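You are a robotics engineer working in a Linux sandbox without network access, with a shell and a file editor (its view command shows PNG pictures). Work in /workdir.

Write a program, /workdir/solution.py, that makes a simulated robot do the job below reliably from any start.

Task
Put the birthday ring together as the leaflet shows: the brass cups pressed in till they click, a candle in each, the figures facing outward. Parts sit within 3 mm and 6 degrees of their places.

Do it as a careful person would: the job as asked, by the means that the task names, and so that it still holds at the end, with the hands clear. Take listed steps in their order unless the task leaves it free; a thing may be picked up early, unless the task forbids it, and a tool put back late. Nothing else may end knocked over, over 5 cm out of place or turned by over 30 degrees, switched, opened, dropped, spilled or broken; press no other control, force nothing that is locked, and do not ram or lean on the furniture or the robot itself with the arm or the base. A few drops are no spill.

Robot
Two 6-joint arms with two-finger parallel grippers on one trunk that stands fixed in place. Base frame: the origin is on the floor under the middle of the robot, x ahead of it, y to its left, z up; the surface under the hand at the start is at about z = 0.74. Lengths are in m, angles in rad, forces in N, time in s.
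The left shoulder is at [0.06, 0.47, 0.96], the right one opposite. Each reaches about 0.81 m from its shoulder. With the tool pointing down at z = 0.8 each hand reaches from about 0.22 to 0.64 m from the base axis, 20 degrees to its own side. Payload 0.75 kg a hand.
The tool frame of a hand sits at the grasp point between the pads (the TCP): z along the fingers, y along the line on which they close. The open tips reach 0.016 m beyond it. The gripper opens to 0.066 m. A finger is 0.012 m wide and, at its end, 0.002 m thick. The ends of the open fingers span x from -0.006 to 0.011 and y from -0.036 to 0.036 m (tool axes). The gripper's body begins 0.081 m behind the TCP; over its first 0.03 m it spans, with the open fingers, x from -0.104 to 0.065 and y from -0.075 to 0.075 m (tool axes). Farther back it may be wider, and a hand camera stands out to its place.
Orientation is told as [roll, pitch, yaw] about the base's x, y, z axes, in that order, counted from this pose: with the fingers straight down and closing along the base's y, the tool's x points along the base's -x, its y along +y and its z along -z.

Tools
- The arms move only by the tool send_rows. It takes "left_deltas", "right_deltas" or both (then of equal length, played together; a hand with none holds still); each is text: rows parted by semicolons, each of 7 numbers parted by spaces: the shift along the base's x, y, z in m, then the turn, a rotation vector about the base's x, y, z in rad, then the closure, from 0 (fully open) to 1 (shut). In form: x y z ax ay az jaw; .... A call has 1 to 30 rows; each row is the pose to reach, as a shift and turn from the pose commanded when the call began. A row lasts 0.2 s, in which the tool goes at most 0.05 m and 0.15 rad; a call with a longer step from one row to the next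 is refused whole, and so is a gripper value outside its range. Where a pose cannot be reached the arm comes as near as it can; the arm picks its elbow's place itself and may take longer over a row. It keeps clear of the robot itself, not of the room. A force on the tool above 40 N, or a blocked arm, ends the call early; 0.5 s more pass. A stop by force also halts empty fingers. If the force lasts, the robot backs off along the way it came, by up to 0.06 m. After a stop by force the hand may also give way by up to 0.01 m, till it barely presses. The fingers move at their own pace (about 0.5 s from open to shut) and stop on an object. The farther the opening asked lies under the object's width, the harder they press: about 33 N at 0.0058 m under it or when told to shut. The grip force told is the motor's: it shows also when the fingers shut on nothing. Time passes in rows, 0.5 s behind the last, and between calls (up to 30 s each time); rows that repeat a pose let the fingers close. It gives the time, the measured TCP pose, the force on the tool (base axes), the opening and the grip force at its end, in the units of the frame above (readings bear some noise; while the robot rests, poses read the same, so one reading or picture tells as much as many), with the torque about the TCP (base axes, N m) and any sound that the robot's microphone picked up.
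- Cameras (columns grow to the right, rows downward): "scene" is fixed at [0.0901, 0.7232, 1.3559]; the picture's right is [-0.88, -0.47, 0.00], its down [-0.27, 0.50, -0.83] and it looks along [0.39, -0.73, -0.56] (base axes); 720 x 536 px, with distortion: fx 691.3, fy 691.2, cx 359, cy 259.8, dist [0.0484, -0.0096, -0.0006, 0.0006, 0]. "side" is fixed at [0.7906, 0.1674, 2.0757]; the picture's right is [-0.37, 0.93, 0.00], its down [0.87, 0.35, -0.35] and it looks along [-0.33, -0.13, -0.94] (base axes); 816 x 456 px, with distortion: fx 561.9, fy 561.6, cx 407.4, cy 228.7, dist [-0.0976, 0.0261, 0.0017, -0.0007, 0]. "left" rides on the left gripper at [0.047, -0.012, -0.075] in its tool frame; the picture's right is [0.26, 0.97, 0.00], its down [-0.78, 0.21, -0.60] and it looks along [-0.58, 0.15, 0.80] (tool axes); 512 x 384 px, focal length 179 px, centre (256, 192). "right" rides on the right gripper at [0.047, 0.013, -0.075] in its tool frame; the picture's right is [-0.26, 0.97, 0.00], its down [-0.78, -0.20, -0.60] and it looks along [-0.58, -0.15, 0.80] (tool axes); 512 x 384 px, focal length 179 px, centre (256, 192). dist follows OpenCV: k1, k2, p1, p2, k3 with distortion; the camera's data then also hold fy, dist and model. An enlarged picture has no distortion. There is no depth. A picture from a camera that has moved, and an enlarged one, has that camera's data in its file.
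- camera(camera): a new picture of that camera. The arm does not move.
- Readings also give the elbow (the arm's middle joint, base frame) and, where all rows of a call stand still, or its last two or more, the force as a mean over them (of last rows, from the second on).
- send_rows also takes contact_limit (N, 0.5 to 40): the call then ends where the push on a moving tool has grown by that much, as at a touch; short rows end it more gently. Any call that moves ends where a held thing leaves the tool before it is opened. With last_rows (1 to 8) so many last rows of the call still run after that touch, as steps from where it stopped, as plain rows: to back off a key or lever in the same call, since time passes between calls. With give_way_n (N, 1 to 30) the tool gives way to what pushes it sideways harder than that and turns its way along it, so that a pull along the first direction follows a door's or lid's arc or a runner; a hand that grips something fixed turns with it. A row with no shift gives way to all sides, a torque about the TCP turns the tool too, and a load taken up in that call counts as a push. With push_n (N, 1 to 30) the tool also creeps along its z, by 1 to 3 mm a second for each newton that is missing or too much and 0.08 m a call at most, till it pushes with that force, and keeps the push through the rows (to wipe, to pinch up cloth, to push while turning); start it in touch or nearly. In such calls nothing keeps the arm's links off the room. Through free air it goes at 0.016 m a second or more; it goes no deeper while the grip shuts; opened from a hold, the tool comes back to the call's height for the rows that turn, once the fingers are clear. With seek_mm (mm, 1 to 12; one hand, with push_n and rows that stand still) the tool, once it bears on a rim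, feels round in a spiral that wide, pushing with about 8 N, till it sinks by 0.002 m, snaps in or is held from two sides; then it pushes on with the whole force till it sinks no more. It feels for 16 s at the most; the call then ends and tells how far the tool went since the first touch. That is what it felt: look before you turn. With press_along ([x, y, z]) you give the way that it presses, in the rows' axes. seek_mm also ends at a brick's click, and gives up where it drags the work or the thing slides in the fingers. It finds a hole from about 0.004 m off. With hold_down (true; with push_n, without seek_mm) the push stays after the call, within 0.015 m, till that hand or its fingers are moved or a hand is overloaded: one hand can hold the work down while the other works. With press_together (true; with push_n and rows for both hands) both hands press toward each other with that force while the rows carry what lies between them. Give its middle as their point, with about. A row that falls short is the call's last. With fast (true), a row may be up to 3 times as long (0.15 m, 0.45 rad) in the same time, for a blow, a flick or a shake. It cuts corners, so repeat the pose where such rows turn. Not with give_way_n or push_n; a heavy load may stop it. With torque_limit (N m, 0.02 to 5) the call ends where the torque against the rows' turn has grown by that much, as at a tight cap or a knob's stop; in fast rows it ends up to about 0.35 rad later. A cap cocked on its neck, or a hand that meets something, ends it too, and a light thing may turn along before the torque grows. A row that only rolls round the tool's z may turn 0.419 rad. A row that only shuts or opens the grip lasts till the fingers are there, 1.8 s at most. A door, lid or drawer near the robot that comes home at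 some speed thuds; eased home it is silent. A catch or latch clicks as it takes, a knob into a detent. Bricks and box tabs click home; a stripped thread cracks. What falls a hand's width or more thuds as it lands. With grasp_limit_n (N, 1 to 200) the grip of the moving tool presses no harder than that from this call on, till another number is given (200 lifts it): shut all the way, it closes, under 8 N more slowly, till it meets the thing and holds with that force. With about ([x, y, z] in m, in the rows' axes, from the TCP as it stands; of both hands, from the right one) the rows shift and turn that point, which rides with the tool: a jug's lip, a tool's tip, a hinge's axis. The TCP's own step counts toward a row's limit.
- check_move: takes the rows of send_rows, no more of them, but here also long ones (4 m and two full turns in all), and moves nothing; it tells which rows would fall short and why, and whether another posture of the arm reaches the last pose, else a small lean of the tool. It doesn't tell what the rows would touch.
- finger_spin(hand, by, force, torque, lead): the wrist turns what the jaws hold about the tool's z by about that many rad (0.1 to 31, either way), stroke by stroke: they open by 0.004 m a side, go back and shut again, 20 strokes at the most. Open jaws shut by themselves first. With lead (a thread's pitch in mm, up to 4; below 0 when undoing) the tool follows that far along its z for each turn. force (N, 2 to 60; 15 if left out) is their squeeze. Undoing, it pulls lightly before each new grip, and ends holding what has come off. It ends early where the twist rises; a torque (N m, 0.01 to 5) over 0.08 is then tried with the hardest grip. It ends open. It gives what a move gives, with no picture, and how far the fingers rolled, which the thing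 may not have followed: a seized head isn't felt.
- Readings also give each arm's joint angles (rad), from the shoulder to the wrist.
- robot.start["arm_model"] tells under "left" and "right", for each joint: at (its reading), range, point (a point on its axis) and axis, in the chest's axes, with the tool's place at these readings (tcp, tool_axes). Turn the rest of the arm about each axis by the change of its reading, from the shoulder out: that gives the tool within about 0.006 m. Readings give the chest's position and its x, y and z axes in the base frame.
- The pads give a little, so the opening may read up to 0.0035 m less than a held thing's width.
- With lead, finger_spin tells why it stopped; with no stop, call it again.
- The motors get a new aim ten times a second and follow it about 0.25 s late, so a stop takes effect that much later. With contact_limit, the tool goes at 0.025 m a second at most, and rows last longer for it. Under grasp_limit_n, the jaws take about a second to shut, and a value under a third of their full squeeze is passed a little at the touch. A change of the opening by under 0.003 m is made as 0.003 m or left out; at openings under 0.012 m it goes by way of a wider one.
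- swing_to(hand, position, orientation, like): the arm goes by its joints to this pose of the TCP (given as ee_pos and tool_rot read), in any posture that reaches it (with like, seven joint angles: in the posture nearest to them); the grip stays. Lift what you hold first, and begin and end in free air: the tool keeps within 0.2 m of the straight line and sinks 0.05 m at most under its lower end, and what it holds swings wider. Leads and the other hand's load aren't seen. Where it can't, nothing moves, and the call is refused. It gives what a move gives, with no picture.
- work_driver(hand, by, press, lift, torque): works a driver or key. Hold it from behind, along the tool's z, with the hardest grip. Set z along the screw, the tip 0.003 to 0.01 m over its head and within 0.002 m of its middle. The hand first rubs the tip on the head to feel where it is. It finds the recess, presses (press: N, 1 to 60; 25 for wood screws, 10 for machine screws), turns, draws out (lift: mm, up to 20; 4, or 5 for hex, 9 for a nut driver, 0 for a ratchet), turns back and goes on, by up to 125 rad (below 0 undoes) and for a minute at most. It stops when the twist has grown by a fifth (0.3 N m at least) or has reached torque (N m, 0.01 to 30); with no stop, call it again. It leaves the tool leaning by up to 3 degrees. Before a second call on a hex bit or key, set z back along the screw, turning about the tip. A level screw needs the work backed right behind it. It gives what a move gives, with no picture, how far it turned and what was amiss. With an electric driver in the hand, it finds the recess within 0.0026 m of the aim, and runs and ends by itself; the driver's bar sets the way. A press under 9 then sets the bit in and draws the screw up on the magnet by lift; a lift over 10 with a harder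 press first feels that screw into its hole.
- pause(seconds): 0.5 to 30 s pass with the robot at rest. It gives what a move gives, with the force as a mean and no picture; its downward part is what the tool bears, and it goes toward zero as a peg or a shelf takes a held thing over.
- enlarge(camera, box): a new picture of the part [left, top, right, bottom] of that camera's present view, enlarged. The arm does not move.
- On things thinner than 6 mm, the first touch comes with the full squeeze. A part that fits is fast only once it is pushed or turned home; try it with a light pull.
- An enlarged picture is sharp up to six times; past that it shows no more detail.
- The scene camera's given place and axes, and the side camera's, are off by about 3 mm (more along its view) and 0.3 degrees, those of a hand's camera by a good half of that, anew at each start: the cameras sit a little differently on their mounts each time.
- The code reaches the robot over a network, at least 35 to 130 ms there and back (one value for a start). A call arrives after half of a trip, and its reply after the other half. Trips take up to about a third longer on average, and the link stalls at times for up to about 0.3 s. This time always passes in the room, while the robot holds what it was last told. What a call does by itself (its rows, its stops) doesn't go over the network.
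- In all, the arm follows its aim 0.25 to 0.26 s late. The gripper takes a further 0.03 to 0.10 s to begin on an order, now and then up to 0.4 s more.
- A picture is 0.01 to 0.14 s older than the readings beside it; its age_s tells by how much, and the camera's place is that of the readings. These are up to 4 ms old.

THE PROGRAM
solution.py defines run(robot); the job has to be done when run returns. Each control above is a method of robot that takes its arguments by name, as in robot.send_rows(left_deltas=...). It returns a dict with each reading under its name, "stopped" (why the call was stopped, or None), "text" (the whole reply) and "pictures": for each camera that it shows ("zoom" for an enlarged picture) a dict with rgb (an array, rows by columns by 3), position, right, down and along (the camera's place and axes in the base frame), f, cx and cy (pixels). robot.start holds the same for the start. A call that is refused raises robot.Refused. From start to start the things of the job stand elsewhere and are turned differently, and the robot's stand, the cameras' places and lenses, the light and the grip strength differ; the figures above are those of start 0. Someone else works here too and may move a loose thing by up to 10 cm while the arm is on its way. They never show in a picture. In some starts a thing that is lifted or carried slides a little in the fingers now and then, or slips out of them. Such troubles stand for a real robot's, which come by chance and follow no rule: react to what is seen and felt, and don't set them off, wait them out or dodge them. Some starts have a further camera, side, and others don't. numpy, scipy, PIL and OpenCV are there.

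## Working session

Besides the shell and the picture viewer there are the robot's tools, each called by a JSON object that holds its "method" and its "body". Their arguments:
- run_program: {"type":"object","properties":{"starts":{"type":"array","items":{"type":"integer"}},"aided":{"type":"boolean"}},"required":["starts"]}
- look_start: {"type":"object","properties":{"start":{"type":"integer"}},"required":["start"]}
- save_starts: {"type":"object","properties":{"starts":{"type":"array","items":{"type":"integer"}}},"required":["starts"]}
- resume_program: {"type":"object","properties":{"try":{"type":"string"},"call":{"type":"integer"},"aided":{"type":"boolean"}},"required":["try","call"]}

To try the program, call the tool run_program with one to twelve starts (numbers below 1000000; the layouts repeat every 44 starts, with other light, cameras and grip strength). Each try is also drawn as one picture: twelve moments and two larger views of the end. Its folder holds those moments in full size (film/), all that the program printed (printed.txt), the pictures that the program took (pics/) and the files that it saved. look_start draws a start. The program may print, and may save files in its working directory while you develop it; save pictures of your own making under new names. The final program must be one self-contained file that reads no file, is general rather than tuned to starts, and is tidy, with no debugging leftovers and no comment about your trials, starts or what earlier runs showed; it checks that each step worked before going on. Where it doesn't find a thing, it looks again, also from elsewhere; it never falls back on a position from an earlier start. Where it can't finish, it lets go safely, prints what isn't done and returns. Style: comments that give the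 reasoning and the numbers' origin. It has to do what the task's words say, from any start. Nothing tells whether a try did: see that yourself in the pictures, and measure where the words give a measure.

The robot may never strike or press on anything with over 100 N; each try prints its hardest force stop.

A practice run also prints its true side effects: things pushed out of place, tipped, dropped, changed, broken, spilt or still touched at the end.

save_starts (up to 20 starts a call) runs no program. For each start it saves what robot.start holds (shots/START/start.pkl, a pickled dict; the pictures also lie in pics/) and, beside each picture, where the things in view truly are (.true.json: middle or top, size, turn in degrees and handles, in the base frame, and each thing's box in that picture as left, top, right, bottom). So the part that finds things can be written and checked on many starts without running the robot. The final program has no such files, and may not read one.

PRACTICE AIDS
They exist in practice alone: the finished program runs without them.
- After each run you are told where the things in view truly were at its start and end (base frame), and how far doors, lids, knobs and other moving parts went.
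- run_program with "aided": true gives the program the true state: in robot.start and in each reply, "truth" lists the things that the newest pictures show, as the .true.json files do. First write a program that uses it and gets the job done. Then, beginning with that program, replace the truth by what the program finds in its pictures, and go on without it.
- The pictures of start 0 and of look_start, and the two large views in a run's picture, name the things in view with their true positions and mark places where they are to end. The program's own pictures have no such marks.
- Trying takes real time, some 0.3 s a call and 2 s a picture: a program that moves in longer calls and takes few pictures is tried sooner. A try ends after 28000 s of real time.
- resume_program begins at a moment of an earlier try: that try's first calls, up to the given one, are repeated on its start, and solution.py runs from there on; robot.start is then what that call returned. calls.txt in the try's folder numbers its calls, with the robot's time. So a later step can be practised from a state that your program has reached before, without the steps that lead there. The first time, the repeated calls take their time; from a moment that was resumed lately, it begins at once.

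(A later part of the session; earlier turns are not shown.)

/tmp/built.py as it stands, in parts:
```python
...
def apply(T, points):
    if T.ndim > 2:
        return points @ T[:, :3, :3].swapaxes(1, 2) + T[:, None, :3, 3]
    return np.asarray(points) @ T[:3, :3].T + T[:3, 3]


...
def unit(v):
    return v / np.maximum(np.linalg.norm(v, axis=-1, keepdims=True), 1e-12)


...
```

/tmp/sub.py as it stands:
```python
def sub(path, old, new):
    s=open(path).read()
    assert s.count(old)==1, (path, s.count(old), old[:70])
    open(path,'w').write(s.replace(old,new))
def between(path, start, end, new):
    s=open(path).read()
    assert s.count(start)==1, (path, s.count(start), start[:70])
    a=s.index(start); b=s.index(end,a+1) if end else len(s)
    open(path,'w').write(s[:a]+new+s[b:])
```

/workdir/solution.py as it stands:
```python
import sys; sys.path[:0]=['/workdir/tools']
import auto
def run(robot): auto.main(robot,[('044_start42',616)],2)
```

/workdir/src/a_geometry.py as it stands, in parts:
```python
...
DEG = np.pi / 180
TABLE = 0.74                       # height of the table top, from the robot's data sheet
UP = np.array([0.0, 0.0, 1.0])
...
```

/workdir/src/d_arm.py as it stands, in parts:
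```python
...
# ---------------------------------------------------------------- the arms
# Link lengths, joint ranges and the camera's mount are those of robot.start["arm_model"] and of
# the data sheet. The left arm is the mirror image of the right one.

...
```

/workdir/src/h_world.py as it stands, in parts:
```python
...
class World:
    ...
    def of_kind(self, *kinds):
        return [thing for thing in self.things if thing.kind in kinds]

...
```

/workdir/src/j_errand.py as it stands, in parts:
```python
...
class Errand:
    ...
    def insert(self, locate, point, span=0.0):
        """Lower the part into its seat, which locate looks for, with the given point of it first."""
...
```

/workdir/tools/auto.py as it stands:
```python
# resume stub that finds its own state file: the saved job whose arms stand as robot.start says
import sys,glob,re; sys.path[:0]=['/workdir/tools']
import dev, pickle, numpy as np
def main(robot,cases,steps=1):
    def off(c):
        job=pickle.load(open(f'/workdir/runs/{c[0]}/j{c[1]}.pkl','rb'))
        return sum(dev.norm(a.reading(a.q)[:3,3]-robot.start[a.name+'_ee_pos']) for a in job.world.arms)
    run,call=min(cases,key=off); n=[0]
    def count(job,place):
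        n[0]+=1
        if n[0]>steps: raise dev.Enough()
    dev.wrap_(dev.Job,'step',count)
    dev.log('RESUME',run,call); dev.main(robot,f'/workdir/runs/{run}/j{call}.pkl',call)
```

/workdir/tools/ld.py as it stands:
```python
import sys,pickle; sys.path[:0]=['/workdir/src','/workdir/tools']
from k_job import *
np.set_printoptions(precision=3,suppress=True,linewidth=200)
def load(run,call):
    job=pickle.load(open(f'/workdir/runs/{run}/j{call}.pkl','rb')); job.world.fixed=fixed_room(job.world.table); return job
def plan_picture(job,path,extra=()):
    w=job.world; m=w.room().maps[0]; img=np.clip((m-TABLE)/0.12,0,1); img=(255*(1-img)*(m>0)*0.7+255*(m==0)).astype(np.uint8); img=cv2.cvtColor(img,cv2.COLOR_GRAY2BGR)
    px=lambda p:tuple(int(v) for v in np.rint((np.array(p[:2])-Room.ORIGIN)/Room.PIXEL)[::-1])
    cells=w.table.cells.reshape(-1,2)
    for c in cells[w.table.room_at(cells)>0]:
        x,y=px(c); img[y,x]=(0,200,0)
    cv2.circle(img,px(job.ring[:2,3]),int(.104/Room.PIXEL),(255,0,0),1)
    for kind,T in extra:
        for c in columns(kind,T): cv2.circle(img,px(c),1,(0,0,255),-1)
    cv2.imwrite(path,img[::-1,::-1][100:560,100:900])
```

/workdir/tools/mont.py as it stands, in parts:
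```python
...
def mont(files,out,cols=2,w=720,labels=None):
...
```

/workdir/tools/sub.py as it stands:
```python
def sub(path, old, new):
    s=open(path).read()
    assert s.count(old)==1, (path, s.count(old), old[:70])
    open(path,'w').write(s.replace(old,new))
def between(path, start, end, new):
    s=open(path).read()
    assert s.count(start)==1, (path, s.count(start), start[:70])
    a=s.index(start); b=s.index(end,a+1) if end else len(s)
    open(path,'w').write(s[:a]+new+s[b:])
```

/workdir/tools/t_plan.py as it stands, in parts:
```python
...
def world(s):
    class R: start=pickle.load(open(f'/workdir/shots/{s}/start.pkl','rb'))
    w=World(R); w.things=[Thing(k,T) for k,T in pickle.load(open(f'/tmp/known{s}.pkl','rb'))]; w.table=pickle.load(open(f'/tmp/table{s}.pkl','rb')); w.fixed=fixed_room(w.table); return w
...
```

```bash
cd /workdir && cat src/h_world.py; cat tools/build.py
```

```text
from g_room import *


# ---------------------------------------------------------------- what the robot knows

# Where the right hand looks in a survey (the left one mirrors it): the point on the table, and the
# tool's yaw, lean and direction of lean in degrees. The postures differ in every joint, which the
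# calibration needs, and they show each part of the table from several sides.
SURVEY = [(0.27, -0.22, 0, 0, 0), (0.45, -0.30, -90, 0, 0), (0.47, -0.20, 20, 10, 30),
          (0.66, -0.32, 0, 25, 0), (0.48, -0.14, 90, 10, 0), (0.50, 0.14, 150, 35, 60),
          (0.30, 0.10, 30, 25, 80), (0.42, 0.02, -60, 20, 70), (0.74, -0.05, 10, 50, 20)]
PARK = (0.29, -0.45, 1.08)         # in front of the arm's own shoulder, over everything
# How far the calibrated camera may still lie from its true pose.
CAMERA_SPREAD = spread([1.5 * MM, 1.5 * MM, 2 * MM], 0.3 * DEG)


# The share of a part's outline that has to fit. Parts that are there score 0.7 to 1 in a close
# picture, and a bare spot or a part that lies some millimetres off scores under 0.5.
FITS = 0.55
APART = 20 * MM                    # quarters that are seen this far from their joint have left it


class Missing(Trouble):
    """A part is not where it was thought to be."""

    def __init__(self, thing, text="is not where it was"):
        super().__init__(f"the {thing} {text}")
        self.thing = thing


class Stuck(Trouble):
    """There is no way on with what is known of the table."""


class Thing:
    """One of the ring's parts. In a quarter's hole, it goes along with that quarter, its base."""

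    def __init__(self, kind, T):
        self.kind, self.local, self.base = kind, T, None
        self.seated = self.clicked = False

    def __str__(self):
        return self.kind + " quarter" * (self.kind in QUARTERS)

    @property
    def T(self):
        return self.local if self.base is None else self.base.T @ self.local

    @T.setter
    def T(self, T):
        self.local = T if self.base is None else inverse(self.base.T) @ T

    def put(self, T, base=None):
        self.base, self.T = base, T

    def body(self, shift, offset):
        """A body to fit, which starts at an offset and may lie about shift from there."""
        # What is seen of a quarter may leave its place along its arc open; joined, it rarely turns.
        T, yaw = shifted(self.T, offset), shift / 0.2 if self.seated and self.kind in QUARTERS else 5 * DEG
        if self.base is None:
            return resting_body(self.kind, T, shift, yaw)
        return Body(self.kind, T, spread(shift, [3 * DEG, 3 * DEG, yaw]), DEPTH[self.kind] + 0.5 * MM)


def outline_of(kind, T):
    return apply(T, corners(kind))


def narrowing(reach):
    """Search distances in pixels for a fit that may start this far off."""
    return [r for r in (reach, reach / 2, reach / 4) if r > 4] + [4, 3]


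class World:
    """The arms and what they have seen, with moves that keep clear of all of it."""

    def __init__(self, robot):
        self.arms = [Arm(robot, name) for name in ("right", "left")]
        self.things, self.working = [], None
        self.table = self.fixed = None
        self.tours = 0

    def of_kind(self, *kinds):
        return [thing for thing in self.things if thing.kind in kinds]

    @property
    def ring(self):
        return [quarter for quarter in self.of_kind(*QUARTERS) if quarter.seated]

    def known(self, *without):
        return [(thing.kind, thing.T) for thing in self.things if thing not in without]

    def room(self, *without):
        return Room(np.vstack([columns(*part) for part in self.known(*without)]), self.fixed)

    def parking(self, arm):
        return pose(DOWN, np.array(PARK) * [1, arm.side, 1])

    def tour(self):
        """Pictures of the whole table from 0.29 m above it; each tour turns the cameras anew."""
        self.use(None)
        spin = rot_z((0, 45, -45)[self.tours % 3] * DEG)
        self.tours += 1
        views = []
        for arm in self.arms:
            arm.jaw = 0.0
            for x, y, yaw, lean, toward in SURVEY:
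                R = tool_axes(yaw * DEG * arm.side, lean * DEG, toward * DEG * arm.side)
                place = np.array([x, y * arm.side, TABLE]) + R[:, 2] * 0.29 / R[2, 2] - R[:, 0] * 0.025
                arm.follow(evenly(arm.q, np.clip(arm.joints(pose(R @ spin, place)), LOWEST, HIGHEST)))
                views.append(arm.wide_view())
            arm.follow(evenly(arm.q, arm.joints(self.parking(arm))))
        return views

    def begin(self):
        """Calibrate the arms on the quarters, and find everything."""
        for arm in self.arms:
            arm.swing(arm.joints(self.parking(arm)))
        for _ in range(3):
            views = self.tour()
            if calibrate(self.arms, views):
                return self.survey(views)
        raise Trouble("the four quarters were not all found")

    def survey(self, views=()):
        """Find the ring and all loose parts afresh, and map what else stands on the table."""
        views = list(views) or self.tour()
        for looks_left in (1, 0):
            self.things = [thing for thing in self.things if thing.seated]
            self.spot_ring(views)
            for kind in QUARTERS + FIGURES + ("cup", "candle"):
                if wanted := COUNTS[kind] - len(self.of_kind(kind)):
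                    self.things += [Thing(kind, T) for T in self.sought(views, kind, AREA, 0.4)[:wanted]]
            if len(self.things) == sum(COUNTS.values()) or not looks_left:
                break
            views += self.tour()
        self.table = Table(views, self.known())
        self.fixed = fixed_room(self.table)

    def sought(self, views, kind, area, least, *lost):
        """The poses at which some views show parts of a kind that are not known, the likeliest first.

        Other brass things look much like a cup on its side. So a part counts as less likely where
        it does not stand upright, or where something foreign stood before.
        """
        def belief(body):
            upright = body.T[2, 2] > 0.9
            foreign = self.table and not self.table.room_at(body.T[:2, 3]) and not (upright and kind == "candle")
            return body.score * body.colour_score * (1 if upright else 0.6) * (0.5 if foreign else 1)

        known = self.known(*lost)
        taken, poses = [T for other, T in known if other == kind], []
        for body in sorted(find(views, kind, area, known, bool(self.ring)), key=belief, reverse=True):
            middle = CORES[kind].mean(0)
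            if body.score > least and belief(body) > 0.27 and all(
                    norm(apply(T, middle) - apply(body.T, middle)) > 15 * MM for T in taken + poses):
                poses.append(body.T)
        return poses

    def spot(self, thing, views, area):
        """Note where some views show a loose part, if they show it."""
        found = self.sought(views, thing.kind, area, FITS, thing)
        if found:
            thing.put(found[0])
        return bool(found)

    def spot_ring(self, views, area=AREA):
        """Note where some views show the joined quarters, if they do. From afar one of them may be
        fitted a centimetre along its arc, so all move as the middlemost does, unless they lie apart."""
        ring = self.ring
        seen = {quarter: T for quarter in ring for T in self.sought(views, quarter.kind, area, FITS, *ring)[:1]}
        if not seen:
            return False
        moves = [T @ inverse(quarter.T) for quarter, T in seen.items()]
        places = np.array([quarter.T[:3, 3] for quarter in ring])
        move = min(moves, key=lambda a: sum(norm(apply(a, places) - apply(b, places)).sum() for b in moves))
        for quarter in ring:
            quarter.T = move @ quarter.T
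            if norm(seen.get(quarter, quarter.T)[:2, 3] - quarter.T[:2, 3]) > APART:
                quarter.T = seen[quarter]
        return len(seen) >= min(len(ring), 3)

    def viewpoints(self, point, aside, distance):
        """Clear poses from which a camera sees a point at this distance, by an angle aside from
        the fingers' direction: the arm, the pose and the direction of sight for each."""
        room, found = self.room(), []
        for arm in self.arms:
            hand, away = hand_points(arm, OPEN), point - arm.shoulder
            sight = unit(np.array([-np.sin(aside), -arm.eye[1, 3] / 0.1, np.cos(aside)]))
            for yaw in np.arange(0, 360, 30) * DEG:
                for lean in np.array([0, 20, 40]) * DEG:
                    R = tool_axes(yaw, lean, np.arctan2(away[1], away[0]))
                    T = pose(R, point - R @ (sight * distance + arm.eye[:3, 3]))
                    points = apply(T, hand)
                    if (arm.reaches(T, 0.05) and points[:, 2].min() > TABLE + 0.03
                            and room.clearance(points) >= MARGINS[-1]):
                        found.append((arm, T, R @ sight))
        return found

    def go_and_look(self, arm, T):
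        self.use(arm)
        arm.jaw = 0.0
        self.travel(arm, T)

    def look_from(self, point, distance):
        """Bring a camera to this distance from a point, each time from as different a side as can
        be, six times at the most. Yields the arm."""
        options, sights = self.viewpoints(point, 14 * DEG, distance), []

        def worth(option):
            arm, T, sight = option
            effort = 0.04 * norm(arm.joints(T) - arm.q) + 0.1 * (arm is not self.working)
            return (norm(sight - sights).min() if sights else -0.5 * norm(sight + UP)) - effort

        for _ in range(min(len(options), 6)):
            arm, T, sight = max(options, key=worth)
            sights.append(sight)
            self.go_and_look(arm, T)
            yield arm

    def look_round(self, centre):
        return (arm.wide_view() for arm in self.look_from(np.r_[centre[:2], TABLE], 0.27))

    def close_looks(self, point, outline):
        """Close pictures of a point: from where the hand is, if it is near, and from two more sides."""
        if self.working and norm(self.working.T[:3, 3] - point) < 0.1:
            yield self.working.close_view(outline, 0.025)
        for _, arm in zip(range(2), self.look_from(point, 0.18)):
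            yield arm.close_view(outline, 0.025)

    def find_again(self, thing):
        """Search for a part round where it was last, and then everywhere. If it is one of the
        joined quarters, the others will have moved with it."""
        joined = thing.seated = thing in self.ring
        centre, views = np.mean([part.T[:2, 3] for part in (self.ring if joined else [thing])], 0), []
        area = (np.maximum(centre - 0.2, AREA[0]), np.minimum(centre + 0.2, AREA[1]))
        for view in self.look_round(centre):
            views.append(view)
            if len(views) % 3 == 0 and (self.spot_ring(views, area) if joined else self.spot(thing, views, area)):
                return
        self.survey()

    def read_five(self, five):
        """Tell the five's front from its back, which only a picture of its face can."""
        middle = apply(five.T, [0, 0, 40 * MM])
        options = self.viewpoints(middle, 40 * DEG, 0.19) + self.viewpoints(middle, 20 * DEG, 0.17)
        options.sort(key=lambda option: -abs(option[2] @ five.T[:3, 1]) - 0.1 * (option[0] is self.working))
        lead = 0
        for arm, T, _ in options[:12:3]:
            self.go_and_look(arm, T)
            view = arm.close_view(outline_of("five", five.T))
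            ways = [resting_body("five", five.T @ pose(rot_z(angle)), 3 * MM, 5 * DEG) for angle in (0, np.pi)]
            for body in ways:
                fit([view], [body], None, self.known(five), narrowing(5 * MM * view.f / 0.18))
            if max(body.score for body in ways) > FITS:
                lead += ways[0].matched - ways[1].matched
            if abs(lead) > 0.12 * ways[0].count:
                five.T = five.T @ pose(rot_z(np.pi * (lead < 0)))
                return
        raise Missing(five, "cannot be read")

    def use(self, arm):
        """Only one arm is over the table at a time."""
        if self.working not in (None, arm):
            self.travel(self.working, self.parking(self.working))
        self.working = arm
        if arm is not None:
            # The robot may have reset the arm's aim unasked, and rows would carry that error along.
            arm.swing(arm.aim)

    def route(self, arm, goal, held, grip):
        """Up, across and down to a pose, as low as leaves room: what slips out should not fall far."""
        room, start = self.room(held), arm.T
        points = hand_points(arm, max(arm.width, OPEN * (1 - arm.jaw)))
        if held is not None:
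            points = np.vstack([points, apply(grip, part_points(held.kind))])
        for rise in (0, 0.01, 0.02, 0.035, 0.05, 0.07, 0.09, 0.12, 0.16, 0.22):
            level = min(start[2, 3], goal[2, 3]) + rise
            up, down = ([arm.joints(T)] + arm.upward(T, level - T[2, 3]) * int(level > T[2, 3])
                        for T in (start, goal))
            across = evenly(up[-1], down[-1])
            checked = np.linspace(up[-1], down[-1], 3 * len(across) + 1)
            swept = apply(np.array([arm.tool(q) for q in checked]), points)
            if swept[..., 2].min() > TABLE + 10 * MM and room.clearance(swept).min() >= 12 * MM:
                break
        return up[1:] + across + down[-2::-1]

    def travel(self, arm, goal, held=None, grip=None):
        for _ in range(4):
            if arm.follow(self.route(arm, goal, held, grip)):
                return
            # Only with the elbow stretched can its friction alone have stopped the move.
            if arm.q[2] > EASY_ELBOW or "force" not in arm.stop:
                break
        raise Stuck(f"the {arm.name} arm was stopped on its way: {arm.stop}")

    def measure(self, view, things, slack=4 * MM, held=None):
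        """Fit things to a picture and note where they are. The poses returned are those at which
        the arm, going by its own calibration, will meet them; its errors so drop out."""
        arm = view.arm
        cups = [cup for cup in self.of_kind("cup") if cup.seated and cup.base is things[0] and cup not in things]
        others = self.known(*things, *cups, held and held[0]) + ([(held[0].kind, arm.T @ held[1])] if held else [])
        # A fit finds a small part from 4 mm off, so where it fails it starts anew from all round.
        starts = [(np.zeros(3), slack), (np.zeros(3), 2.5 * slack)]
        starts += [(np.r_[offset, 0] * MM, slack) for radius, count in ((5, 7), (10, 13))
                   for offset in arc(0, 0, radius, 0, 360, count)[1:]]
        results = []
        for offset, shift in starts:
            bodies = [thing.body(shift, offset) for thing in things]
            bodies[0].cups = [cup.local for cup in cups]
            fit([view], bodies, CAMERA_SPREAD, others, narrowing(shift * view.f / view.depth(things[0].T[:3, 3])))
            results.append((min(bodies, key=lambda body: body.score), bodies, arm.tool(view.q) @ inverse(view.tool)))
            view.place()
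            if results[-1][0].score > FITS + 0.15 or not results[-1][0].count:
                break
        worst, bodies, own = max(results, key=lambda result: result[0].score)
        if worst.score < FITS:
            raise Missing(things[bodies.index(worst)])
        if things[0] in self.ring:
            # Joined quarters move together.
            shift = bodies[0].T[:3, 3] - things[0].T[:3, 3]
            for quarter in self.ring:
                quarter.T = shifted(quarter.T, shift)
        for thing, body in zip(things, bodies):
            thing.T = body.T
        return [own @ body.T for body in bodies]
# concatenates src/*.py into one file:  python3 tools/build.py [OUT]
import glob,re,sys
parts=[open('/workdir/src/header.txt').read().rstrip('\n')+'\n']
for i,f in enumerate(sorted(glob.glob('/workdir/src/[a-z]_*.py'))):
    s=re.sub(r'^from [a-z]_\w+ import \*\n+','',open(f).read())
    parts.append(('\n' if i==0 else '\n\n')+s.rstrip('\n')+'\n')
out=sys.argv[1] if len(sys.argv)>1 else '/workdir/solution.py'
open(out,'w').write(''.join(parts)); compile(''.join(parts),out,'exec'); print(out,sum(p.count('\n') for p in parts),'lines')
```

```bash
cd /workdir && sed -i "s/# height of the table top, from the robot's data sheet/# height of the table top, as the task gives it/" src/a_geometry.py && python3 - <<'EOF'
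import sys; sys.path.insert(0,'tools')
from sub import *
sub('src/d_arm.py','''are those of robot.start["arm_model"] and of
# the data sheet. The left arm''','''are those of robot.start["arm_model"] and of
# the robot's description. The left arm''')
EOF
ls runs/044_start35/pics | head -8; ls runs/044_start35/pics | wc -l; cat runs/044_start35/pics/$(ls runs/044_start35/pics | grep json | sed -n 8p); ls shots | head -50 | tr '\n' ' '; cat tools/mont.py
```

```text
000_left.json
000_left.png
000_right.json
000_right.png
000_scene.json
000_scene.png
000_side.json
000_side.png
332
{"position": [0.4602, -0.2772, 1.1051], "right": [0.9675, -0.2528, -0.0013], "down": [-0.2019, -0.7757, 0.5981], "along": [-0.1522, -0.5784, -0.8014], "f": 357.4, "cx": 0.0, "cy": 384.0, "age_s": 0.033}0 1 10 11 12 13 14 15 16 17 18 19 2 20 21 22 23 24 25 26 27 28 29 3 30 31 32 33 34 35 36 37 38 39 4 40 41 42 43 44 45 46 47 5 6 7 8 88 89 9 import sys
from PIL import Image, ImageDraw
def mont(files,out,cols=2,w=720,labels=None):
    ims=[Image.open(f).convert('RGB') if isinstance(f,str) else (f if isinstance(f,Image.Image) else Image.fromarray(f)) for f in files]
    ims=[im.resize((w,int(im.size[1]*w/im.size[0])),Image.LANCZOS) if im.size[0]!=w else im.copy() for im in ims]
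    h=max(im.size[1] for im in ims)
    rows=(len(ims)+cols-1)//cols
    W=Image.new('RGB',(cols*w,rows*h))
    for k,im in enumerate(ims):
        t=labels[k] if labels else (files[k].split('/')[-1] if isinstance(files[k],str) else str(k))
        ImageDraw.Draw(im).text((4,4),t,fill=(255,0,255))
        W.paste(im,((k%cols)*w,(k//cols)*h))
    W.save(out)
if __name__=='__main__':
    mont(sys.argv[4:],sys.argv[1],int(sys.argv[2]),int(sys.argv[3]))
```

```bash
cd /workdir && cat > /tmp/sides.py <<'EOF'
import sys,glob,json,re; sys.path[:0]=['/workdir/tools']
from ld import *
from mont import mont
from PIL import Image
ims=[];labs=[]
for kind in ('flower','heart'):
  for run in ('044_start35','044_start38','043_start27'):
    job=load(run,64); th=job.world.of_kind(kind)[0]; c=apply(th.T,[0,0,.035]); n=th.T[:3,1]
    best={1:(0,None),-1:(0,None)}
    for j in sorted(glob.glob(f'runs/{run}/pics/*zoom*.json')):
        if int(re.findall(r'\d+',j.split('/')[-1])[0])>130: continue
        d=json.load(open(j)); R=np.c_[d['right'],d['down'],d['along']]; l=(c-d['position'])@R
        if l[2]<.05: continue
        px=l[:2]/l[2]*d['f']+[d['cx'],d['cy']]; s=d['f']/l[2]
        if not (40<px[0]<470 and 40<px[1]<340): continue
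        face=unit(np.array(d['position'])-c)@n; w=abs(face)*s
        if w>best[int(np.sign(face))][0]: best[int(np.sign(face))]=(w,(j,px,s))
    for side in (1,-1):
        if best[side][1] is None: ims.append(Image.new('RGB',(200,200))); labs.append('none'); continue
        j,px,s=best[side][1]; r=.05*s
        ims.append(Image.open(j[:-4]+'png').crop((int(px[0]-r),int(px[1]-r),int(px[0]+r),int(px[1]+r))).resize((200,200),Image.LANCZOS)); labs.append(f'{run[4:]} side {side}')
mont(ims,'/tmp/sides.png',6,200,labs)
EOF
rm -f /tmp/sides.png; python3 /tmp/sides.py
```

```text
(no output)
```

View /tmp/sides.png

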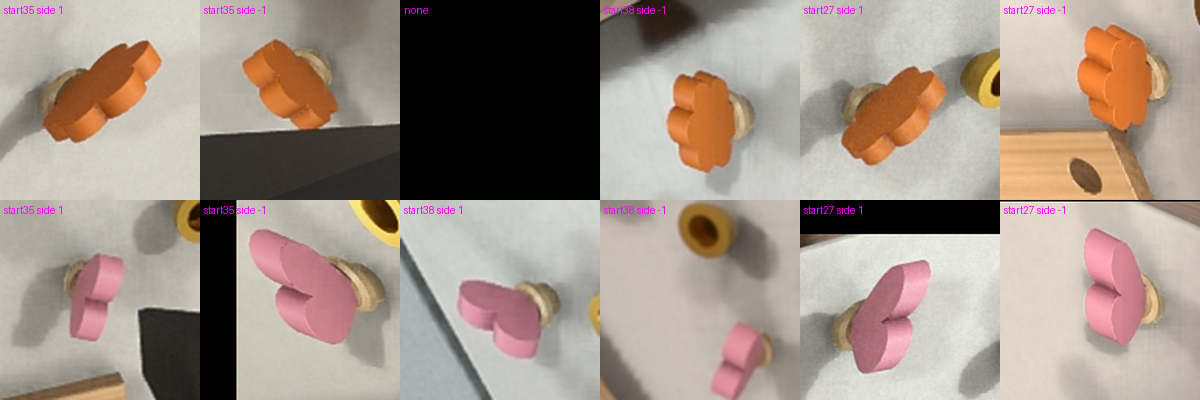

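```bash
cd /workdir && python3 tools/build.py && python3 -m pyflakes solution.py 2>&1 | head; awk 'length>120' solution.py | wc -l; grep -n -i "trial\|start [0-9]\|layout\|debug\|open(" solution.py
```

```text
/workdir/solution.py 2529 lines
python3.13: No module named pyflakes
0
```

{"method": "run_program", "body": {"starts": [54,60,68,86,100,117,122,127,119,133], "aided": false}}

```text
start 54: the program ran to its end; ended at 922 s after 585 calls; force stops 0; side effects: none; picture: runs/050_start54/film.png
truly, at the start (base frame, m): ring quarter middle [0.518, 0.095, 0.749], turned -62.0 degrees; ring quarter middle [0.534, 0.281, 0.749], turned 5.0 degrees; ring quarter middle [0.342, 0.025, 0.749], turned 150.0 degrees; ring quarter middle [0.372, 0.257, 0.749], turned -57.0 degrees; birthday candle middle [0.559, -0.135, 0.785], turned -175.0 degrees; birthday candle middle [0.562, -0.174, 0.785], turned -175.0 degrees; birthday candle middle [0.566, -0.212, 0.785], turned -175.0 degrees; birthday candle middle [0.569, -0.251, 0.785], turned -175.0 degrees; birthday candle middle [0.573, -0.29, 0.785], turned -175.0 degrees; heart figure middle [0.722, -0.274, 0.764], turned 148.0 degrees; flower figure middle [0.39, -0.278, 0.749], turned -83.0 degrees; five figure middle [0.362, -0.141, 0.771], turned 3.0 degrees; brass candle cup middle [0.486, -0.064, 0.752], turned 70.0 degrees; brass candle cup middle [0.287, -0.144, 0.752], turned 169.0 degrees; brass candle cup middle [0.33, -0.284, 0.752], turned 152.0 degrees; brass candle cup middle [0.252, -0.273, 0.752], turned 73.0 degrees
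truly, at the end (base frame, m): ring quarter middle [0.431, -0.027, 0.749], turned -121.0 degrees; ring quarter middle [0.406, 0.074, 0.749], turned -32.0 degrees; ring quarter middle [0.305, 0.05, 0.749], turned 59.0 degrees; ring quarter middle [0.329, -0.051, 0.749], turned 148.0 degrees; birthday candle middle [0.416, -0.055, 0.798], turned -112.0 degrees; birthday candle middle [0.434, 0.06, 0.798], turned -99.0 degrees; birthday candle middle [0.381, 0.093, 0.798], turned -84.0 degrees; birthday candle middle [0.286, 0.025, 0.798], turned 159.0 degrees; birthday candle middle [0.301, -0.036, 0.798], turned -138.0 degrees; heart figure middle [0.355, -0.07, 0.771], turned 171.0 degrees; flower figure middle [0.449, -0.001, 0.775], turned 81.0 degrees; five figure middle [0.319, 0.079, 0.778], turned -143.0 degrees; brass candle cup middle [0.416, -0.055, 0.761], turned 57.0 degrees; brass candle cup middle [0.434, 0.06, 0.761], turned -78.0 degrees; brass candle cup middle [0.301, -0.037, 0.761], turned -144.0 degrees; brass candle cup middle [0.286, 0.025, 0.761], turned -149.0 degrees

start 60: the program ran to its end; ended at 955 s after 654 calls; force stops 0; side effects: none; picture: runs/050_start60/film.png
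truly, at the start (base frame, m): ring quarter middle [0.497, 0.093, 0.749], turned 168.0 degrees; ring quarter middle [0.605, 0.295, 0.749], turned 92.0 degrees; ring quarter middle [0.368, 0.278, 0.749], turned -93.0 degrees; ring quarter middle [0.489, 0.314, 0.749], turned -74.0 degrees; birthday candle middle [0.621, -0.106, 0.785], turned 175.0 degrees; birthday candle middle [0.617, -0.145, 0.785], turned 175.0 degrees; birthday candle middle [0.614, -0.184, 0.785], turned 175.0 degrees; birthday candle middle [0.611, -0.223, 0.785], turned 175.0 degrees; birthday candle middle [0.608, -0.262, 0.785], turned 175.0 degrees; heart figure middle [0.424, -0.008, 0.764], turned 151.0 degrees; flower figure middle [0.346, -0.19, 0.768], turned 134.0 degrees; five figure middle [0.534, -0.018, 0.771], turned 42.0 degrees; brass candle cup middle [0.356, 0.038, 0.752], turned 2.0 degrees; brass candle cup middle [0.483, 0.201, 0.752], turned -103.0 degrees; brass candle cup middle [0.406, -0.264, 0.752], turned 160.0 degrees; brass candle cup middle [0.308, -0.25, 0.752], turned 127.0 degrees
truly, at the end (base frame, m): ring quarter middle [0.405, 0.054, 0.749], turned -1.0 degrees; ring quarter middle [0.33, -0.019, 0.749], turned 89.0 degrees; ring quarter middle [0.403, -0.094, 0.749], turned 179.0 degrees; ring quarter middle [0.478, -0.022, 0.749], turned -91.0 degrees; birthday candle middle [0.436, 0.056, 0.798], turned -145.0 degrees; birthday candle middle [0.329, 0.013, 0.798], turned -41.0 degrees; birthday candle middle [0.328, -0.05, 0.798], turned -13.0 degrees; birthday candle middle [0.435, -0.097, 0.798], turned -99.0 degrees; birthday candle middle [0.48, -0.053, 0.798], turned -160.0 degrees; heart figure middle [0.481, 0.009, 0.771], turned -68.0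 degrees; flower figure middle [0.374, 0.057, 0.775], turned -158.0 degrees; five figure middle [0.372, -0.096, 0.778], turned -25.0 degrees; brass candle cup middle [0.437, 0.056, 0.761], turned 12.0 degrees; brass candle cup middle [0.48, -0.053, 0.761], turned -3.0 degrees; brass candle cup middle [0.328, -0.05, 0.761], turned 179.0 degrees; brass candle cup middle [0.435, -0.097, 0.761], turned -144.0 degrees
Looking again, since the cup is not where it was.

start 68: the program ran to its end; ended at 932 s after 612 calls; force stops 0; side effects: none; picture: runs/050_start68/film.png
truly, at the start (base frame, m): ring quarter middle [0.56, -0.003, 0.749], turned 44.0 degrees; ring quarter middle [0.613, 0.179, 0.749], turned -107.0 degrees; ring quarter middle [0.39, -0.031, 0.749], turned -40.0 degrees; ring quarter middle [0.394, 0.157, 0.749], turned -85.0 degrees; birthday candle middle [0.622, -0.177, 0.785], turned -175.0 degrees; birthday candle middle [0.625, -0.216, 0.785], turned -175.0 degrees; birthday candle middle [0.629, -0.255, 0.785], turned -175.0 degrees; birthday candle middle [0.632, -0.294, 0.785], turned -175.0 degrees; birthday candle middle [0.636, -0.332, 0.785], turned -175.0 degrees; heart figure middle [0.57, -0.279, 0.75], turned 70.0 degrees; flower figure middle [0.522, -0.124, 0.768], turned -96.0 degrees; five figure middle [0.398, -0.187, 0.771], turned -4.0 degrees; brass candle cup middle [0.382, -0.241, 0.752], turned 49.0 degrees; brass candle cup middle [0.443, -0.151, 0.752], turned -64.0 degrees; brass candle cup middle [0.445, -0.219, 0.752], turned 75.0 degrees; brass candle cup middle [0.335, -0.173, 0.752], turned 29.0 degrees
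truly, at the end (base frame, m): ring quarter middle [0.338, -0.067, 0.749], turned 121.0 degrees; ring quarter middle [0.439, -0.092, 0.749], turned -149.0 degrees; ring quarter middle [0.464, 0.009, 0.749], turned -59.0 degrees; ring quarter middle [0.363, 0.035, 0.749], turned 31.0 degrees; birthday candle middle [0.32, -0.041, 0.798], turned -2.0 degrees; birthday candle middle [0.413, -0.11, 0.798], turned -107.0 degrees; birthday candle middle [0.468, -0.078, 0.798], turned -31.0 degrees; birthday candle middle [0.45, 0.038, 0.798], turned -96.0 degrees; birthday candle middle [0.389, 0.054, 0.798], turned -139.0 degrees; heart figure middle [0.335, 0.021, 0.771], turned -127.0 degrees; flower figure middle [0.352, -0.095, 0.775], turned -37.0 degrees; five figure middle [0.482, -0.016, 0.778], turned 99.0 degrees; brass candle cup middle [0.45, 0.038, 0.761], turned -31.0 degrees; brass candle cup middle [0.413, -0.111, 0.761], turned -99.0 degrees; brass candle cup middle [0.467, -0.078, 0.761], turned 8.0 degrees; brass candle cup middle [0.32, -0.041, 0.761], turned 93.0 degrees

start 86: the program ran to its end; ended at 1256 s after 796 calls; force stops 0; side effects: none; picture: runs/050_start86/film.png
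truly, at the start (base frame, m): ring quarter middle [0.527, 0.035, 0.749], turned -37.0 degrees; ring quarter middle [0.529, 0.208, 0.749], turned -78.0 degrees; ring quarter middle [0.334, 0.227, 0.749], turned -85.0 degrees; ring quarter middle [0.428, 0.209, 0.749], turned -86.0 degrees; birthday candle middle [0.534, -0.174, 0.785], turned -171.0 degrees; birthday candle middle [0.541, -0.212, 0.785], turned -171.0 degrees; birthday candle middle [0.547, -0.251, 0.785], turned -171.0 degrees; birthday candle middle [0.553, -0.289, 0.785], turned -171.0 degrees; birthday candle middle [0.559, -0.328, 0.785], turned -171.0 degrees; heart figure middle [0.324, -0.182, 0.764], turned 106.0 degrees; flower figure middle [0.58, -0.08, 0.768], turned -163.0 degrees; five figure middle [0.691, -0.258, 0.771], turned 165.0 degrees; brass candle cup middle [0.351, 0.108, 0.752], turned 111.0 degrees; brass candle cup middle [0.298, 0.039, 0.752], turned 103.0 degrees; brass candle cup middle [0.396, -0.122, 0.752], turned -131.0 degrees; brass candle cup middle [0.364, -0.032, 0.752], turned -117.0 degrees
truly, at the end (base frame, m): ring quarter middle [0.431, -0.038, 0.749], turned -89.0 degrees; ring quarter middle [0.356, 0.035, 0.749], turned 1.0 degrees; ring quarter middle [0.283, -0.04, 0.749], turned 91.0 degrees; ring quarter middle [0.358, -0.113, 0.749], turned -179.0 degrees; birthday candle middle [0.434, -0.07, 0.798], turned 152.0 degrees; birthday candle middle [0.387, 0.038, 0.798], turned -73.0 degrees; birthday candle middle [0.324, 0.037, 0.798], turned -133.0 degrees; birthday candle middle [0.327, -0.116, 0.798], turned -162.0 degrees; birthday candle middle [0.281, -0.071, 0.798], turned -122.0 degrees; heart figure middle [0.39, -0.115, 0.771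], turned 23.0 degrees; flower figure middle [0.433, -0.007, 0.775], turned -67.0 degrees; five figure middle [0.281, -0.009, 0.778], turned -113.0 degrees; brass candle cup middle [0.387, 0.038, 0.761], turned 113.0 degrees; brass candle cup middle [0.324, 0.037, 0.761], turned 125.0 degrees; brass candle cup middle [0.281, -0.071, 0.761], turned -104.0 degrees; brass candle cup middle [0.327, -0.116, 0.761], turned -119.0 degrees
Looking again, since no candle is to be seen.

start 100: the program ran to its end; ended at 917 s after 613 calls; force stops 0; side effects: none; picture: runs/050_start100/film.png
truly, at the start (base frame, m): ring quarter middle [0.528, 0.057, 0.749], turned 179.0 degrees; ring quarter middle [0.544, 0.19, 0.749], turned -82.0 degrees; ring quarter middle [0.318, 0.266, 0.749], turned -90.0 degrees; ring quarter middle [0.416, 0.246, 0.749], turned -94.0 degrees; birthday candle middle [0.576, -0.063, 0.785], turned 174.0 degrees; birthday candle middle [0.572, -0.102, 0.785], turned 174.0 degrees; birthday candle middle [0.568, -0.14, 0.785], turned 174.0 degrees; birthday candle middle [0.564, -0.179, 0.785], turned 174.0 degrees; birthday candle middle [0.56, -0.218, 0.785], turned 174.0 degrees; heart figure middle [0.32, -0.265, 0.764], turned 137.0 degrees; flower figure middle [0.351, -0.152, 0.768], turned 48.0 degrees; five figure middle [0.413, 0.043, 0.771], turned 60.0 degrees; brass candle cup middle [0.274, -0.19, 0.752], turned 54.0 degrees; brass candle cup middle [0.274, -0.081, 0.752], turned -29.0 degrees; brass candle cup middle [0.363, -0.094, 0.752], turned 108.0 degrees; brass candle cup middle [0.496, -0.061, 0.752], turned -55.0 degrees
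truly, at the end (base frame, m): ring quarter middle [0.362, -0.035, 0.749], turned -178.0 degrees; ring quarter middle [0.433, 0.041, 0.749], turned -87.0 degrees; ring quarter middle [0.356, 0.113, 0.749], turned 2.0 degrees; ring quarter middle [0.286, 0.036, 0.749], turned 93.0 degrees; birthday candle middle [0.331, -0.038, 0.798], turned -46.0 degrees; birthday candle middle [0.437, 0.01, 0.798], turned -132.0 degrees; birthday candle middle [0.434, 0.073, 0.798], turned -143.0 degrees; birthday candle middle [0.325, 0.114, 0.798], turned -83.0 degrees; birthday candle middle [0.282, 0.068, 0.798], turned -141.0 degrees; heart figure middle [0.285, 0.004, 0.771], turned -65.0 degrees; flower figure middle [0.394, -0.036, 0.775], turned 24.0 degrees; five figure middle [0.388, 0.116, 0.778], turned 160.0 degrees; brass candle cup middle [0.325, 0.114, 0.761], turned -104.0 degrees; brass candle cup middle [0.434, 0.073, 0.761], turned 15.0 degrees; brass candle cup middle [0.331, -0.038, 0.761], turned 89.0 degrees; brass candle cup middle [0.437, 0.01, 0.761], turned -46.0 degrees

start 117: the program ran to its end; ended at 843 s after 562 calls; force stops 0; side effects: none; picture: runs/050_start117/film.png
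truly, at the start (base frame, m): ring quarter middle [0.47, -0.054, 0.749], turned 8.0 degrees; ring quarter middle [0.472, 0.058, 0.749], turned -16.0 degrees; ring quarter middle [0.234, 0.082, 0.749], turned -86.0 degrees; ring quarter middle [0.351, 0.221, 0.749], turned -177.0 degrees; birthday candle middle [0.505, -0.162, 0.785], turned -178.0 degrees; birthday candle middle [0.507, -0.201, 0.785], turned -178.0 degrees; birthday candle middle [0.508, -0.24, 0.785], turned -178.0 degrees; birthday candle middle [0.51, -0.279, 0.785], turned -178.0 degrees; birthday candle middle [0.512, -0.318, 0.785], turned -178.0 degrees; heart figure middle [0.225, -0.069, 0.764], turned 77.0 degrees; flower figure middle [0.276, -0.185, 0.768], turned -178.0 degrees; five figure middle [0.262, -0.244, 0.771], turned -142.0 degrees; brass candle cup middle [0.329, -0.176, 0.752], turned 16.0 degrees; brass candle cup middle [0.326, -0.249, 0.752], turned -173.0 degrees; brass candle cup middle [0.353, 0.134, 0.752], turned 42.0 degrees; brass candle cup middle [0.29, -0.069, 0.752], turned 5.0 degrees
truly, at the end (base frame, m): ring quarter middle [0.39, -0.092, 0.749], turned -148.0 degrees; ring quarter middle [0.415, 0.01, 0.749], turned -60.0 degrees; ring quarter middle [0.314, 0.035, 0.749], turned 32.0 degrees; ring quarter middle [0.289, -0.067, 0.749], turned 121.0 degrees; birthday candle middle [0.365, -0.111, 0.798], turned 146.0 degrees; birthday candle middle [0.433, -0.016, 0.798], turned -72.0 degrees; birthday candle middle [0.401, 0.039, 0.798], turned -79.0 degrees; birthday candle middle [0.286, 0.02, 0.798], turned 161.0 degrees; birthday candle middle [0.271, -0.041, 0.798], turned -124.0 degrees; heart figure middle [0.304, -0.095, 0.771], turned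 142.0 degrees; flower figure middle [0.418, -0.077, 0.775], turned -126.0 degrees; five figure middle [0.34, 0.054, 0.778], turned -169.0 degrees; brass candle cup middle [0.365, -0.111, 0.761], turned 33.0 degrees; brass candle cup middle [0.286, 0.02, 0.761], turned -116.0 degrees; brass candle cup middle [0.433, -0.016, 0.761], turned -104.0 degrees; brass candle cup middle [0.271, -0.041, 0.761], turned 28.0 degrees

start 122: the program ran to its end; ended at 938 s after 631 calls; force stops 0; side effects: none; picture: runs/050_start122/film.png
truly, at the start (base frame, m): ring quarter middle [0.533, -0.004, 0.749], turned 15.0 degrees; ring quarter middle [0.552, 0.267, 0.749], turned 89.0 degrees; ring quarter middle [0.308, 0.181, 0.749], turned -76.0 degrees; ring quarter middle [0.412, 0.164, 0.749], turned 98.0 degrees; birthday candle middle [0.549, -0.121, 0.785], turned -166.0 degrees; birthday candle middle [0.559, -0.159, 0.785], turned -166.0 degrees; birthday candle middle [0.569, -0.197, 0.785], turned -166.0 degrees; birthday candle middle [0.578, -0.235, 0.785], turned -166.0 degrees; birthday candle middle [0.588, -0.273, 0.785], turned -166.0 degrees; heart figure middle [0.328, -0.054, 0.764], turned -163.0 degrees; flower figure middle [0.33, -0.119, 0.768], turned -67.0 degrees; five figure middle [0.552, 0.099, 0.771], turned -17.0 degrees; brass candle cup middle [0.379, -0.237, 0.752], turned -10.0 degrees; brass candle cup middle [0.386, -0.07, 0.752], turned 92.0 degrees; brass candle cup middle [0.408, -0.17, 0.752], turned 177.0 degrees; brass candle cup middle [0.313, -0.217, 0.752], turned 177.0 degrees
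truly, at the end (base frame, m): ring quarter middle [0.421, -0.047, 0.749], turned -120.0 degrees; ring quarter middle [0.395, 0.056, 0.749], turned -32.0 degrees; ring quarter middle [0.295, 0.031, 0.749], turned 60.0 degrees; ring quarter middle [0.32, -0.071, 0.749], turned 148.0 degrees; birthday candle middle [0.407, -0.075, 0.798], turned -99.0 degrees; birthday candle middle [0.424, 0.041, 0.798], turned -100.0 degrees; birthday candle middle [0.37, 0.075, 0.798], turned -82.0 degrees; birthday candle middle [0.277, 0.005, 0.798], turned -67.0 degrees; birthday candle middle [0.292, -0.057, 0.798], turned -133.0 degrees; heart figure middle [0.346, -0.09, 0.771], turned 171.0 degrees; flower figure middle [0.439, -0.02, 0.775], turned 82.0 degrees; five figure middle [0.309, 0.059, 0.778], turned -143.0 degrees; brass candle cup middle [0.37, 0.074, 0.761], turned -73.0 degrees; brass candle cup middle [0.276, 0.005, 0.761], turned 111.0 degrees; brass candle cup middle [0.407, -0.075, 0.761], turned -134.0 degrees; brass candle cup middle [0.423, 0.041, 0.761], turned 105.0 degrees

start 127: the program ran to its end; ended at 979 s after 627 calls; force stops 0; side effects: none; picture: runs/050_start127/film.png
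truly, at the start (base frame, m): ring quarter middle [0.499, -0.04, 0.749], turned -15.0 degrees; ring quarter middle [0.643, 0.308, 0.749], turned -7.0 degrees; ring quarter middle [0.301, 0.236, 0.749], turned -88.0 degrees; ring quarter middle [0.414, 0.25, 0.749], turned -86.0 degrees; birthday candle middle [0.588, -0.158, 0.785], turned 180.0 degrees; birthday candle middle [0.588, -0.197, 0.785], turned 180.0 degrees; birthday candle middle [0.588, -0.236, 0.785], turned 180.0 degrees; birthday candle middle [0.588, -0.275, 0.785], turned 180.0 degrees; birthday candle middle [0.587, -0.314, 0.785], turned 180.0 degrees; heart figure middle [0.675, -0.261, 0.764], turned 68.0 degrees; flower figure middle [0.581, 0.091, 0.768], turned 16.0 degrees; five figure middle [0.372, -0.266, 0.771], turned 111.0 degrees; brass candle cup middle [0.375, -0.174, 0.752], turned -35.0 degrees; brass candle cup middle [0.316, -0.268, 0.752], turned -159.0 degrees; brass candle cup middle [0.281, -0.001, 0.752], turned 1.0 degrees; brass candle cup middle [0.529, -0.217, 0.752], turned 154.0 degrees
truly, at the end (base frame, m): ring quarter middle [0.393, -0.107, 0.749], turned -149.0 degrees; ring quarter middle [0.418, -0.006, 0.749], turned -59.0 degrees; ring quarter middle [0.317, 0.02, 0.749], turned 31.0 degrees; ring quarter middle [0.292, -0.081, 0.749], turned 121.0 degrees; birthday candle middle [0.367, -0.125, 0.798], turned 18.0 degrees; birthday candle middle [0.437, -0.031, 0.798], turned 151.0 degrees; birthday candle middle [0.404, 0.023, 0.798], turned 142.0 degrees; birthday candle middle [0.289, 0.006, 0.798], turned 174.0 degrees; birthday candle middle [0.273, -0.055, 0.798], turned -136.0 degrees; heart figure middle [0.306, -0.109, 0.771], turned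 -37.0 degrees; flower figure middle [0.421, -0.093, 0.775], turned 54.0 degrees; five figure middle [0.343, 0.038, 0.778], turned -171.0 degrees; brass candle cup middle [0.367, -0.125, 0.761], turned -87.0 degrees; brass candle cup middle [0.289, 0.006, 0.761], turned -108.0 degrees; brass candle cup middle [0.404, 0.023, 0.761], turned 163.0 degrees; brass candle cup middle [0.437, -0.031, 0.761], turned -152.0 degrees

start 119: the program ran to its end; ended at 926 s after 608 calls; force stops 0; side effects: none; picture: runs/050_start119/film.png
truly, at the start (base frame, m): ring quarter middle [0.462, -0.036, 0.749], turned 99.0 degrees; ring quarter middle [0.503, 0.137, 0.749], turned 89.0 degrees; ring quarter middle [0.257, 0.194, 0.749], turned 78.0 degrees; ring quarter middle [0.37, 0.121, 0.749], turned -88.0 degrees; birthday candle middle [0.505, -0.219, 0.785], turned -176.0 degrees; birthday candle middle [0.508, -0.257, 0.785], turned -176.0 degrees; birthday candle middle [0.511, -0.296, 0.785], turned -176.0 degrees; birthday candle middle [0.513, -0.335, 0.785], turned -176.0 degrees; birthday candle middle [0.516, -0.374, 0.785], turned -176.0 degrees; heart figure middle [0.305, -0.369, 0.764], turned 116.0 degrees; flower figure middle [0.682, -0.382, 0.768], turned 151.0 degrees; five figure middle [0.368, -0.128, 0.771], turned -48.0 degrees; brass candle cup middle [0.383, -0.053, 0.752], turned -99.0 degrees; brass candle cup middle [0.309, -0.259, 0.752], turned -23.0 degrees; brass candle cup middle [0.243, -0.335, 0.752], turned -98.0 degrees; brass candle cup middle [0.366, -0.18, 0.752], turned -161.0 degrees
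truly, at the end (base frame, m): ring quarter middle [0.25, 0.035, 0.749], turned 59.0 degrees; ring quarter middle [0.276, -0.066, 0.749], turned 150.0 degrees; ring quarter middle [0.378, -0.04, 0.749], turned -121.0 degrees; ring quarter middle [0.352, 0.061, 0.749], turned -30.0 degrees; birthday candle middle [0.265, 0.064, 0.798], turned -34.0 degrees; birthday candle middle [0.247, -0.052, 0.798], turned 166.0 degrees; birthday candle middle [0.302, -0.084, 0.798], turned 147.0 degrees; birthday candle middle [0.396, -0.014, 0.798], turned -50.0 degrees; birthday candle middle [0.381, 0.047, 0.798], turned -140.0 degrees; heart figure middle [0.326, 0.079, 0.771], turned -8.0 degrees; flower figure middle [0.232, 0.01, 0.775], turned -99.0 degrees; five figure middle [0.363, -0.068, 0.778], turned 37.0 degrees; brass candle cup middle [0.247, -0.052, 0.761], turned -89.0 degrees; brass candle cup middle [0.396, -0.014, 0.761], turned -70.0 degrees; brass candle cup middle [0.38, 0.047, 0.761], turned 179.0 degrees; brass candle cup middle [0.302, -0.084, 0.761], turned -149.0 degrees

start 133: the program ran to its end; ended at 849 s after 585 calls; force stops 0; side effects: none; picture: runs/050_start133/film.png
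truly, at the start (base frame, m): ring quarter middle [0.323, 0.025, 0.749], turned 86.0 degrees; ring quarter middle [0.508, 0.037, 0.749], turned -90.0 degrees; ring quarter middle [0.325, 0.204, 0.749], turned -84.0 degrees; ring quarter middle [0.52, 0.188, 0.749], turned -169.0 degrees; birthday candle middle [0.575, -0.204, 0.785], turned 180.0 degrees; birthday candle middle [0.575, -0.243, 0.785], turned 180.0 degrees; birthday candle middle [0.575, -0.282, 0.785], turned 180.0 degrees; birthday candle middle [0.575, -0.321, 0.785], turned 180.0 degrees; birthday candle middle [0.575, -0.36, 0.785], turned 180.0 degrees; heart figure middle [0.364, -0.174, 0.764], turned 70.0 degrees; flower figure middle [0.348, -0.241, 0.768], turned 80.0 degrees; five figure middle [0.386, -0.116, 0.771], turned 49.0 degrees; brass candle cup middle [0.255, -0.01, 0.752], turned 93.0 degrees; brass candle cup middle [0.505, -0.137, 0.752], turned -15.0 degrees; brass candle cup middle [0.444, 0.007, 0.752], turned -172.0 degrees; brass candle cup middle [0.717, -0.355, 0.752], turned 82.0 degrees
truly, at the end (base frame, m): ring quarter middle [0.367, -0.16, 0.749], turned -179.0 degrees; ring quarter middle [0.44, -0.085, 0.749], turned -89.0 degrees; ring quarter middle [0.365, -0.013, 0.749], turned 1.0 degrees; ring quarter middle [0.292, -0.087, 0.749], turned 91.0 degrees; birthday candle middle [0.336, -0.163, 0.798], turned 156.0 degrees; birthday candle middle [0.443, -0.116, 0.798], turned 138.0 degrees; birthday candle middle [0.442, -0.053, 0.798], turned 144.0 degrees; birthday candle middle [0.333, -0.011, 0.798], turned 139.0 degrees; birthday candle middle [0.289, -0.056, 0.798], turned -141.0 degrees; heart figure middle [0.291, -0.119, 0.771], turned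 113.0 degrees; flower figure middle [0.399, -0.162, 0.775], turned 23.0 degrees; five figure middle [0.396, -0.01, 0.778], turned 159.0 degrees; brass candle cup middle [0.333, -0.011, 0.761], turned -13.0 degrees; brass candle cup middle [0.443, -0.116, 0.761], turned -5.0 degrees; brass candle cup middle [0.442, -0.053, 0.761], turned 103.0 degrees; brass candle cup middle [0.289, -0.056, 0.761], turned -121.0 degrees
```

```bash
cd /workdir && mkdir -p keep && cp solution.py keep/solution_050.py; ls runs/050_start54 runs/050_start54/film; rm -f /tmp/ends.png; python3 - <<'EOF'
import sys,glob,re; sys.path.insert(0,'tools')
from mont import mont
from PIL import Image
import numpy as np
ims=[];labs=[]
for s in (54,60,68,86,100,117,122,127,119,133):
    f=sorted(glob.glob(f'runs/050_start{s}/film/*.png'))[-1]; im=Image.open(f); print(f,im.size)
    w,h=im.size; ims.append(im.crop((int(w*.28),int(h*.25),int(w*.78),int(h*.8)))); labs.append(str(s))
mont(ims,'/tmp/ends.png',4,380,labs)
EOF
grep -c . runs/050_start*/calls.txt | tr '\n' ' '; grep -il "thud" runs/050_start*/calls.txt; sed -n 100,103p runs/050_start54/calls.txt | cut -c1-200
```

```text
runs/050_start54:
calls.txt
film
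film.png
pics
printed.txt
solution.py

runs/050_start54/film:
00_0s.png
01_27s.png
02_67s.png
03_95s.png
04_175s.png
05_220s.png
06_308s.png
07_384s.png
08_531s.png
09_658s.png
10_860s.png
11_922s.png
runs/050_start54/film/11_922s.png (640, 400)
runs/050_start60/film/11_955s.png (640, 400)
runs/050_start68/film/11_932s.png (640, 400)
runs/050_start86/film/11_1256s.png (640, 400)
runs/050_start100/film/11_917s.png (640, 400)
runs/050_start117/film/11_843s.png (640, 400)
runs/050_start122/film/11_938s.png (640, 400)
runs/050_start127/film/11_979s.png (640, 400)
runs/050_start119/film/11_926s.png (640, 400)
runs/050_start133/film/11_849s.png (640, 400)
runs/050_start100/calls.txt:613 runs/050_start117/calls.txt:562 runs/050_start119/calls.txt:608 runs/050_start122/calls.txt:631 runs/050_start127/calls.txt:627 runs/050_start133/calls.txt:585 runs/050_start54/calls.txt:585 runs/050_start60/calls.txt:654 runs/050_start68/calls.txt:612 runs/050_start86/calls.txt:796 100 191.6 s send_rows
101 191.7 s enlarge
102 197.3 s send_rows
103 198.7 s send_rows
```

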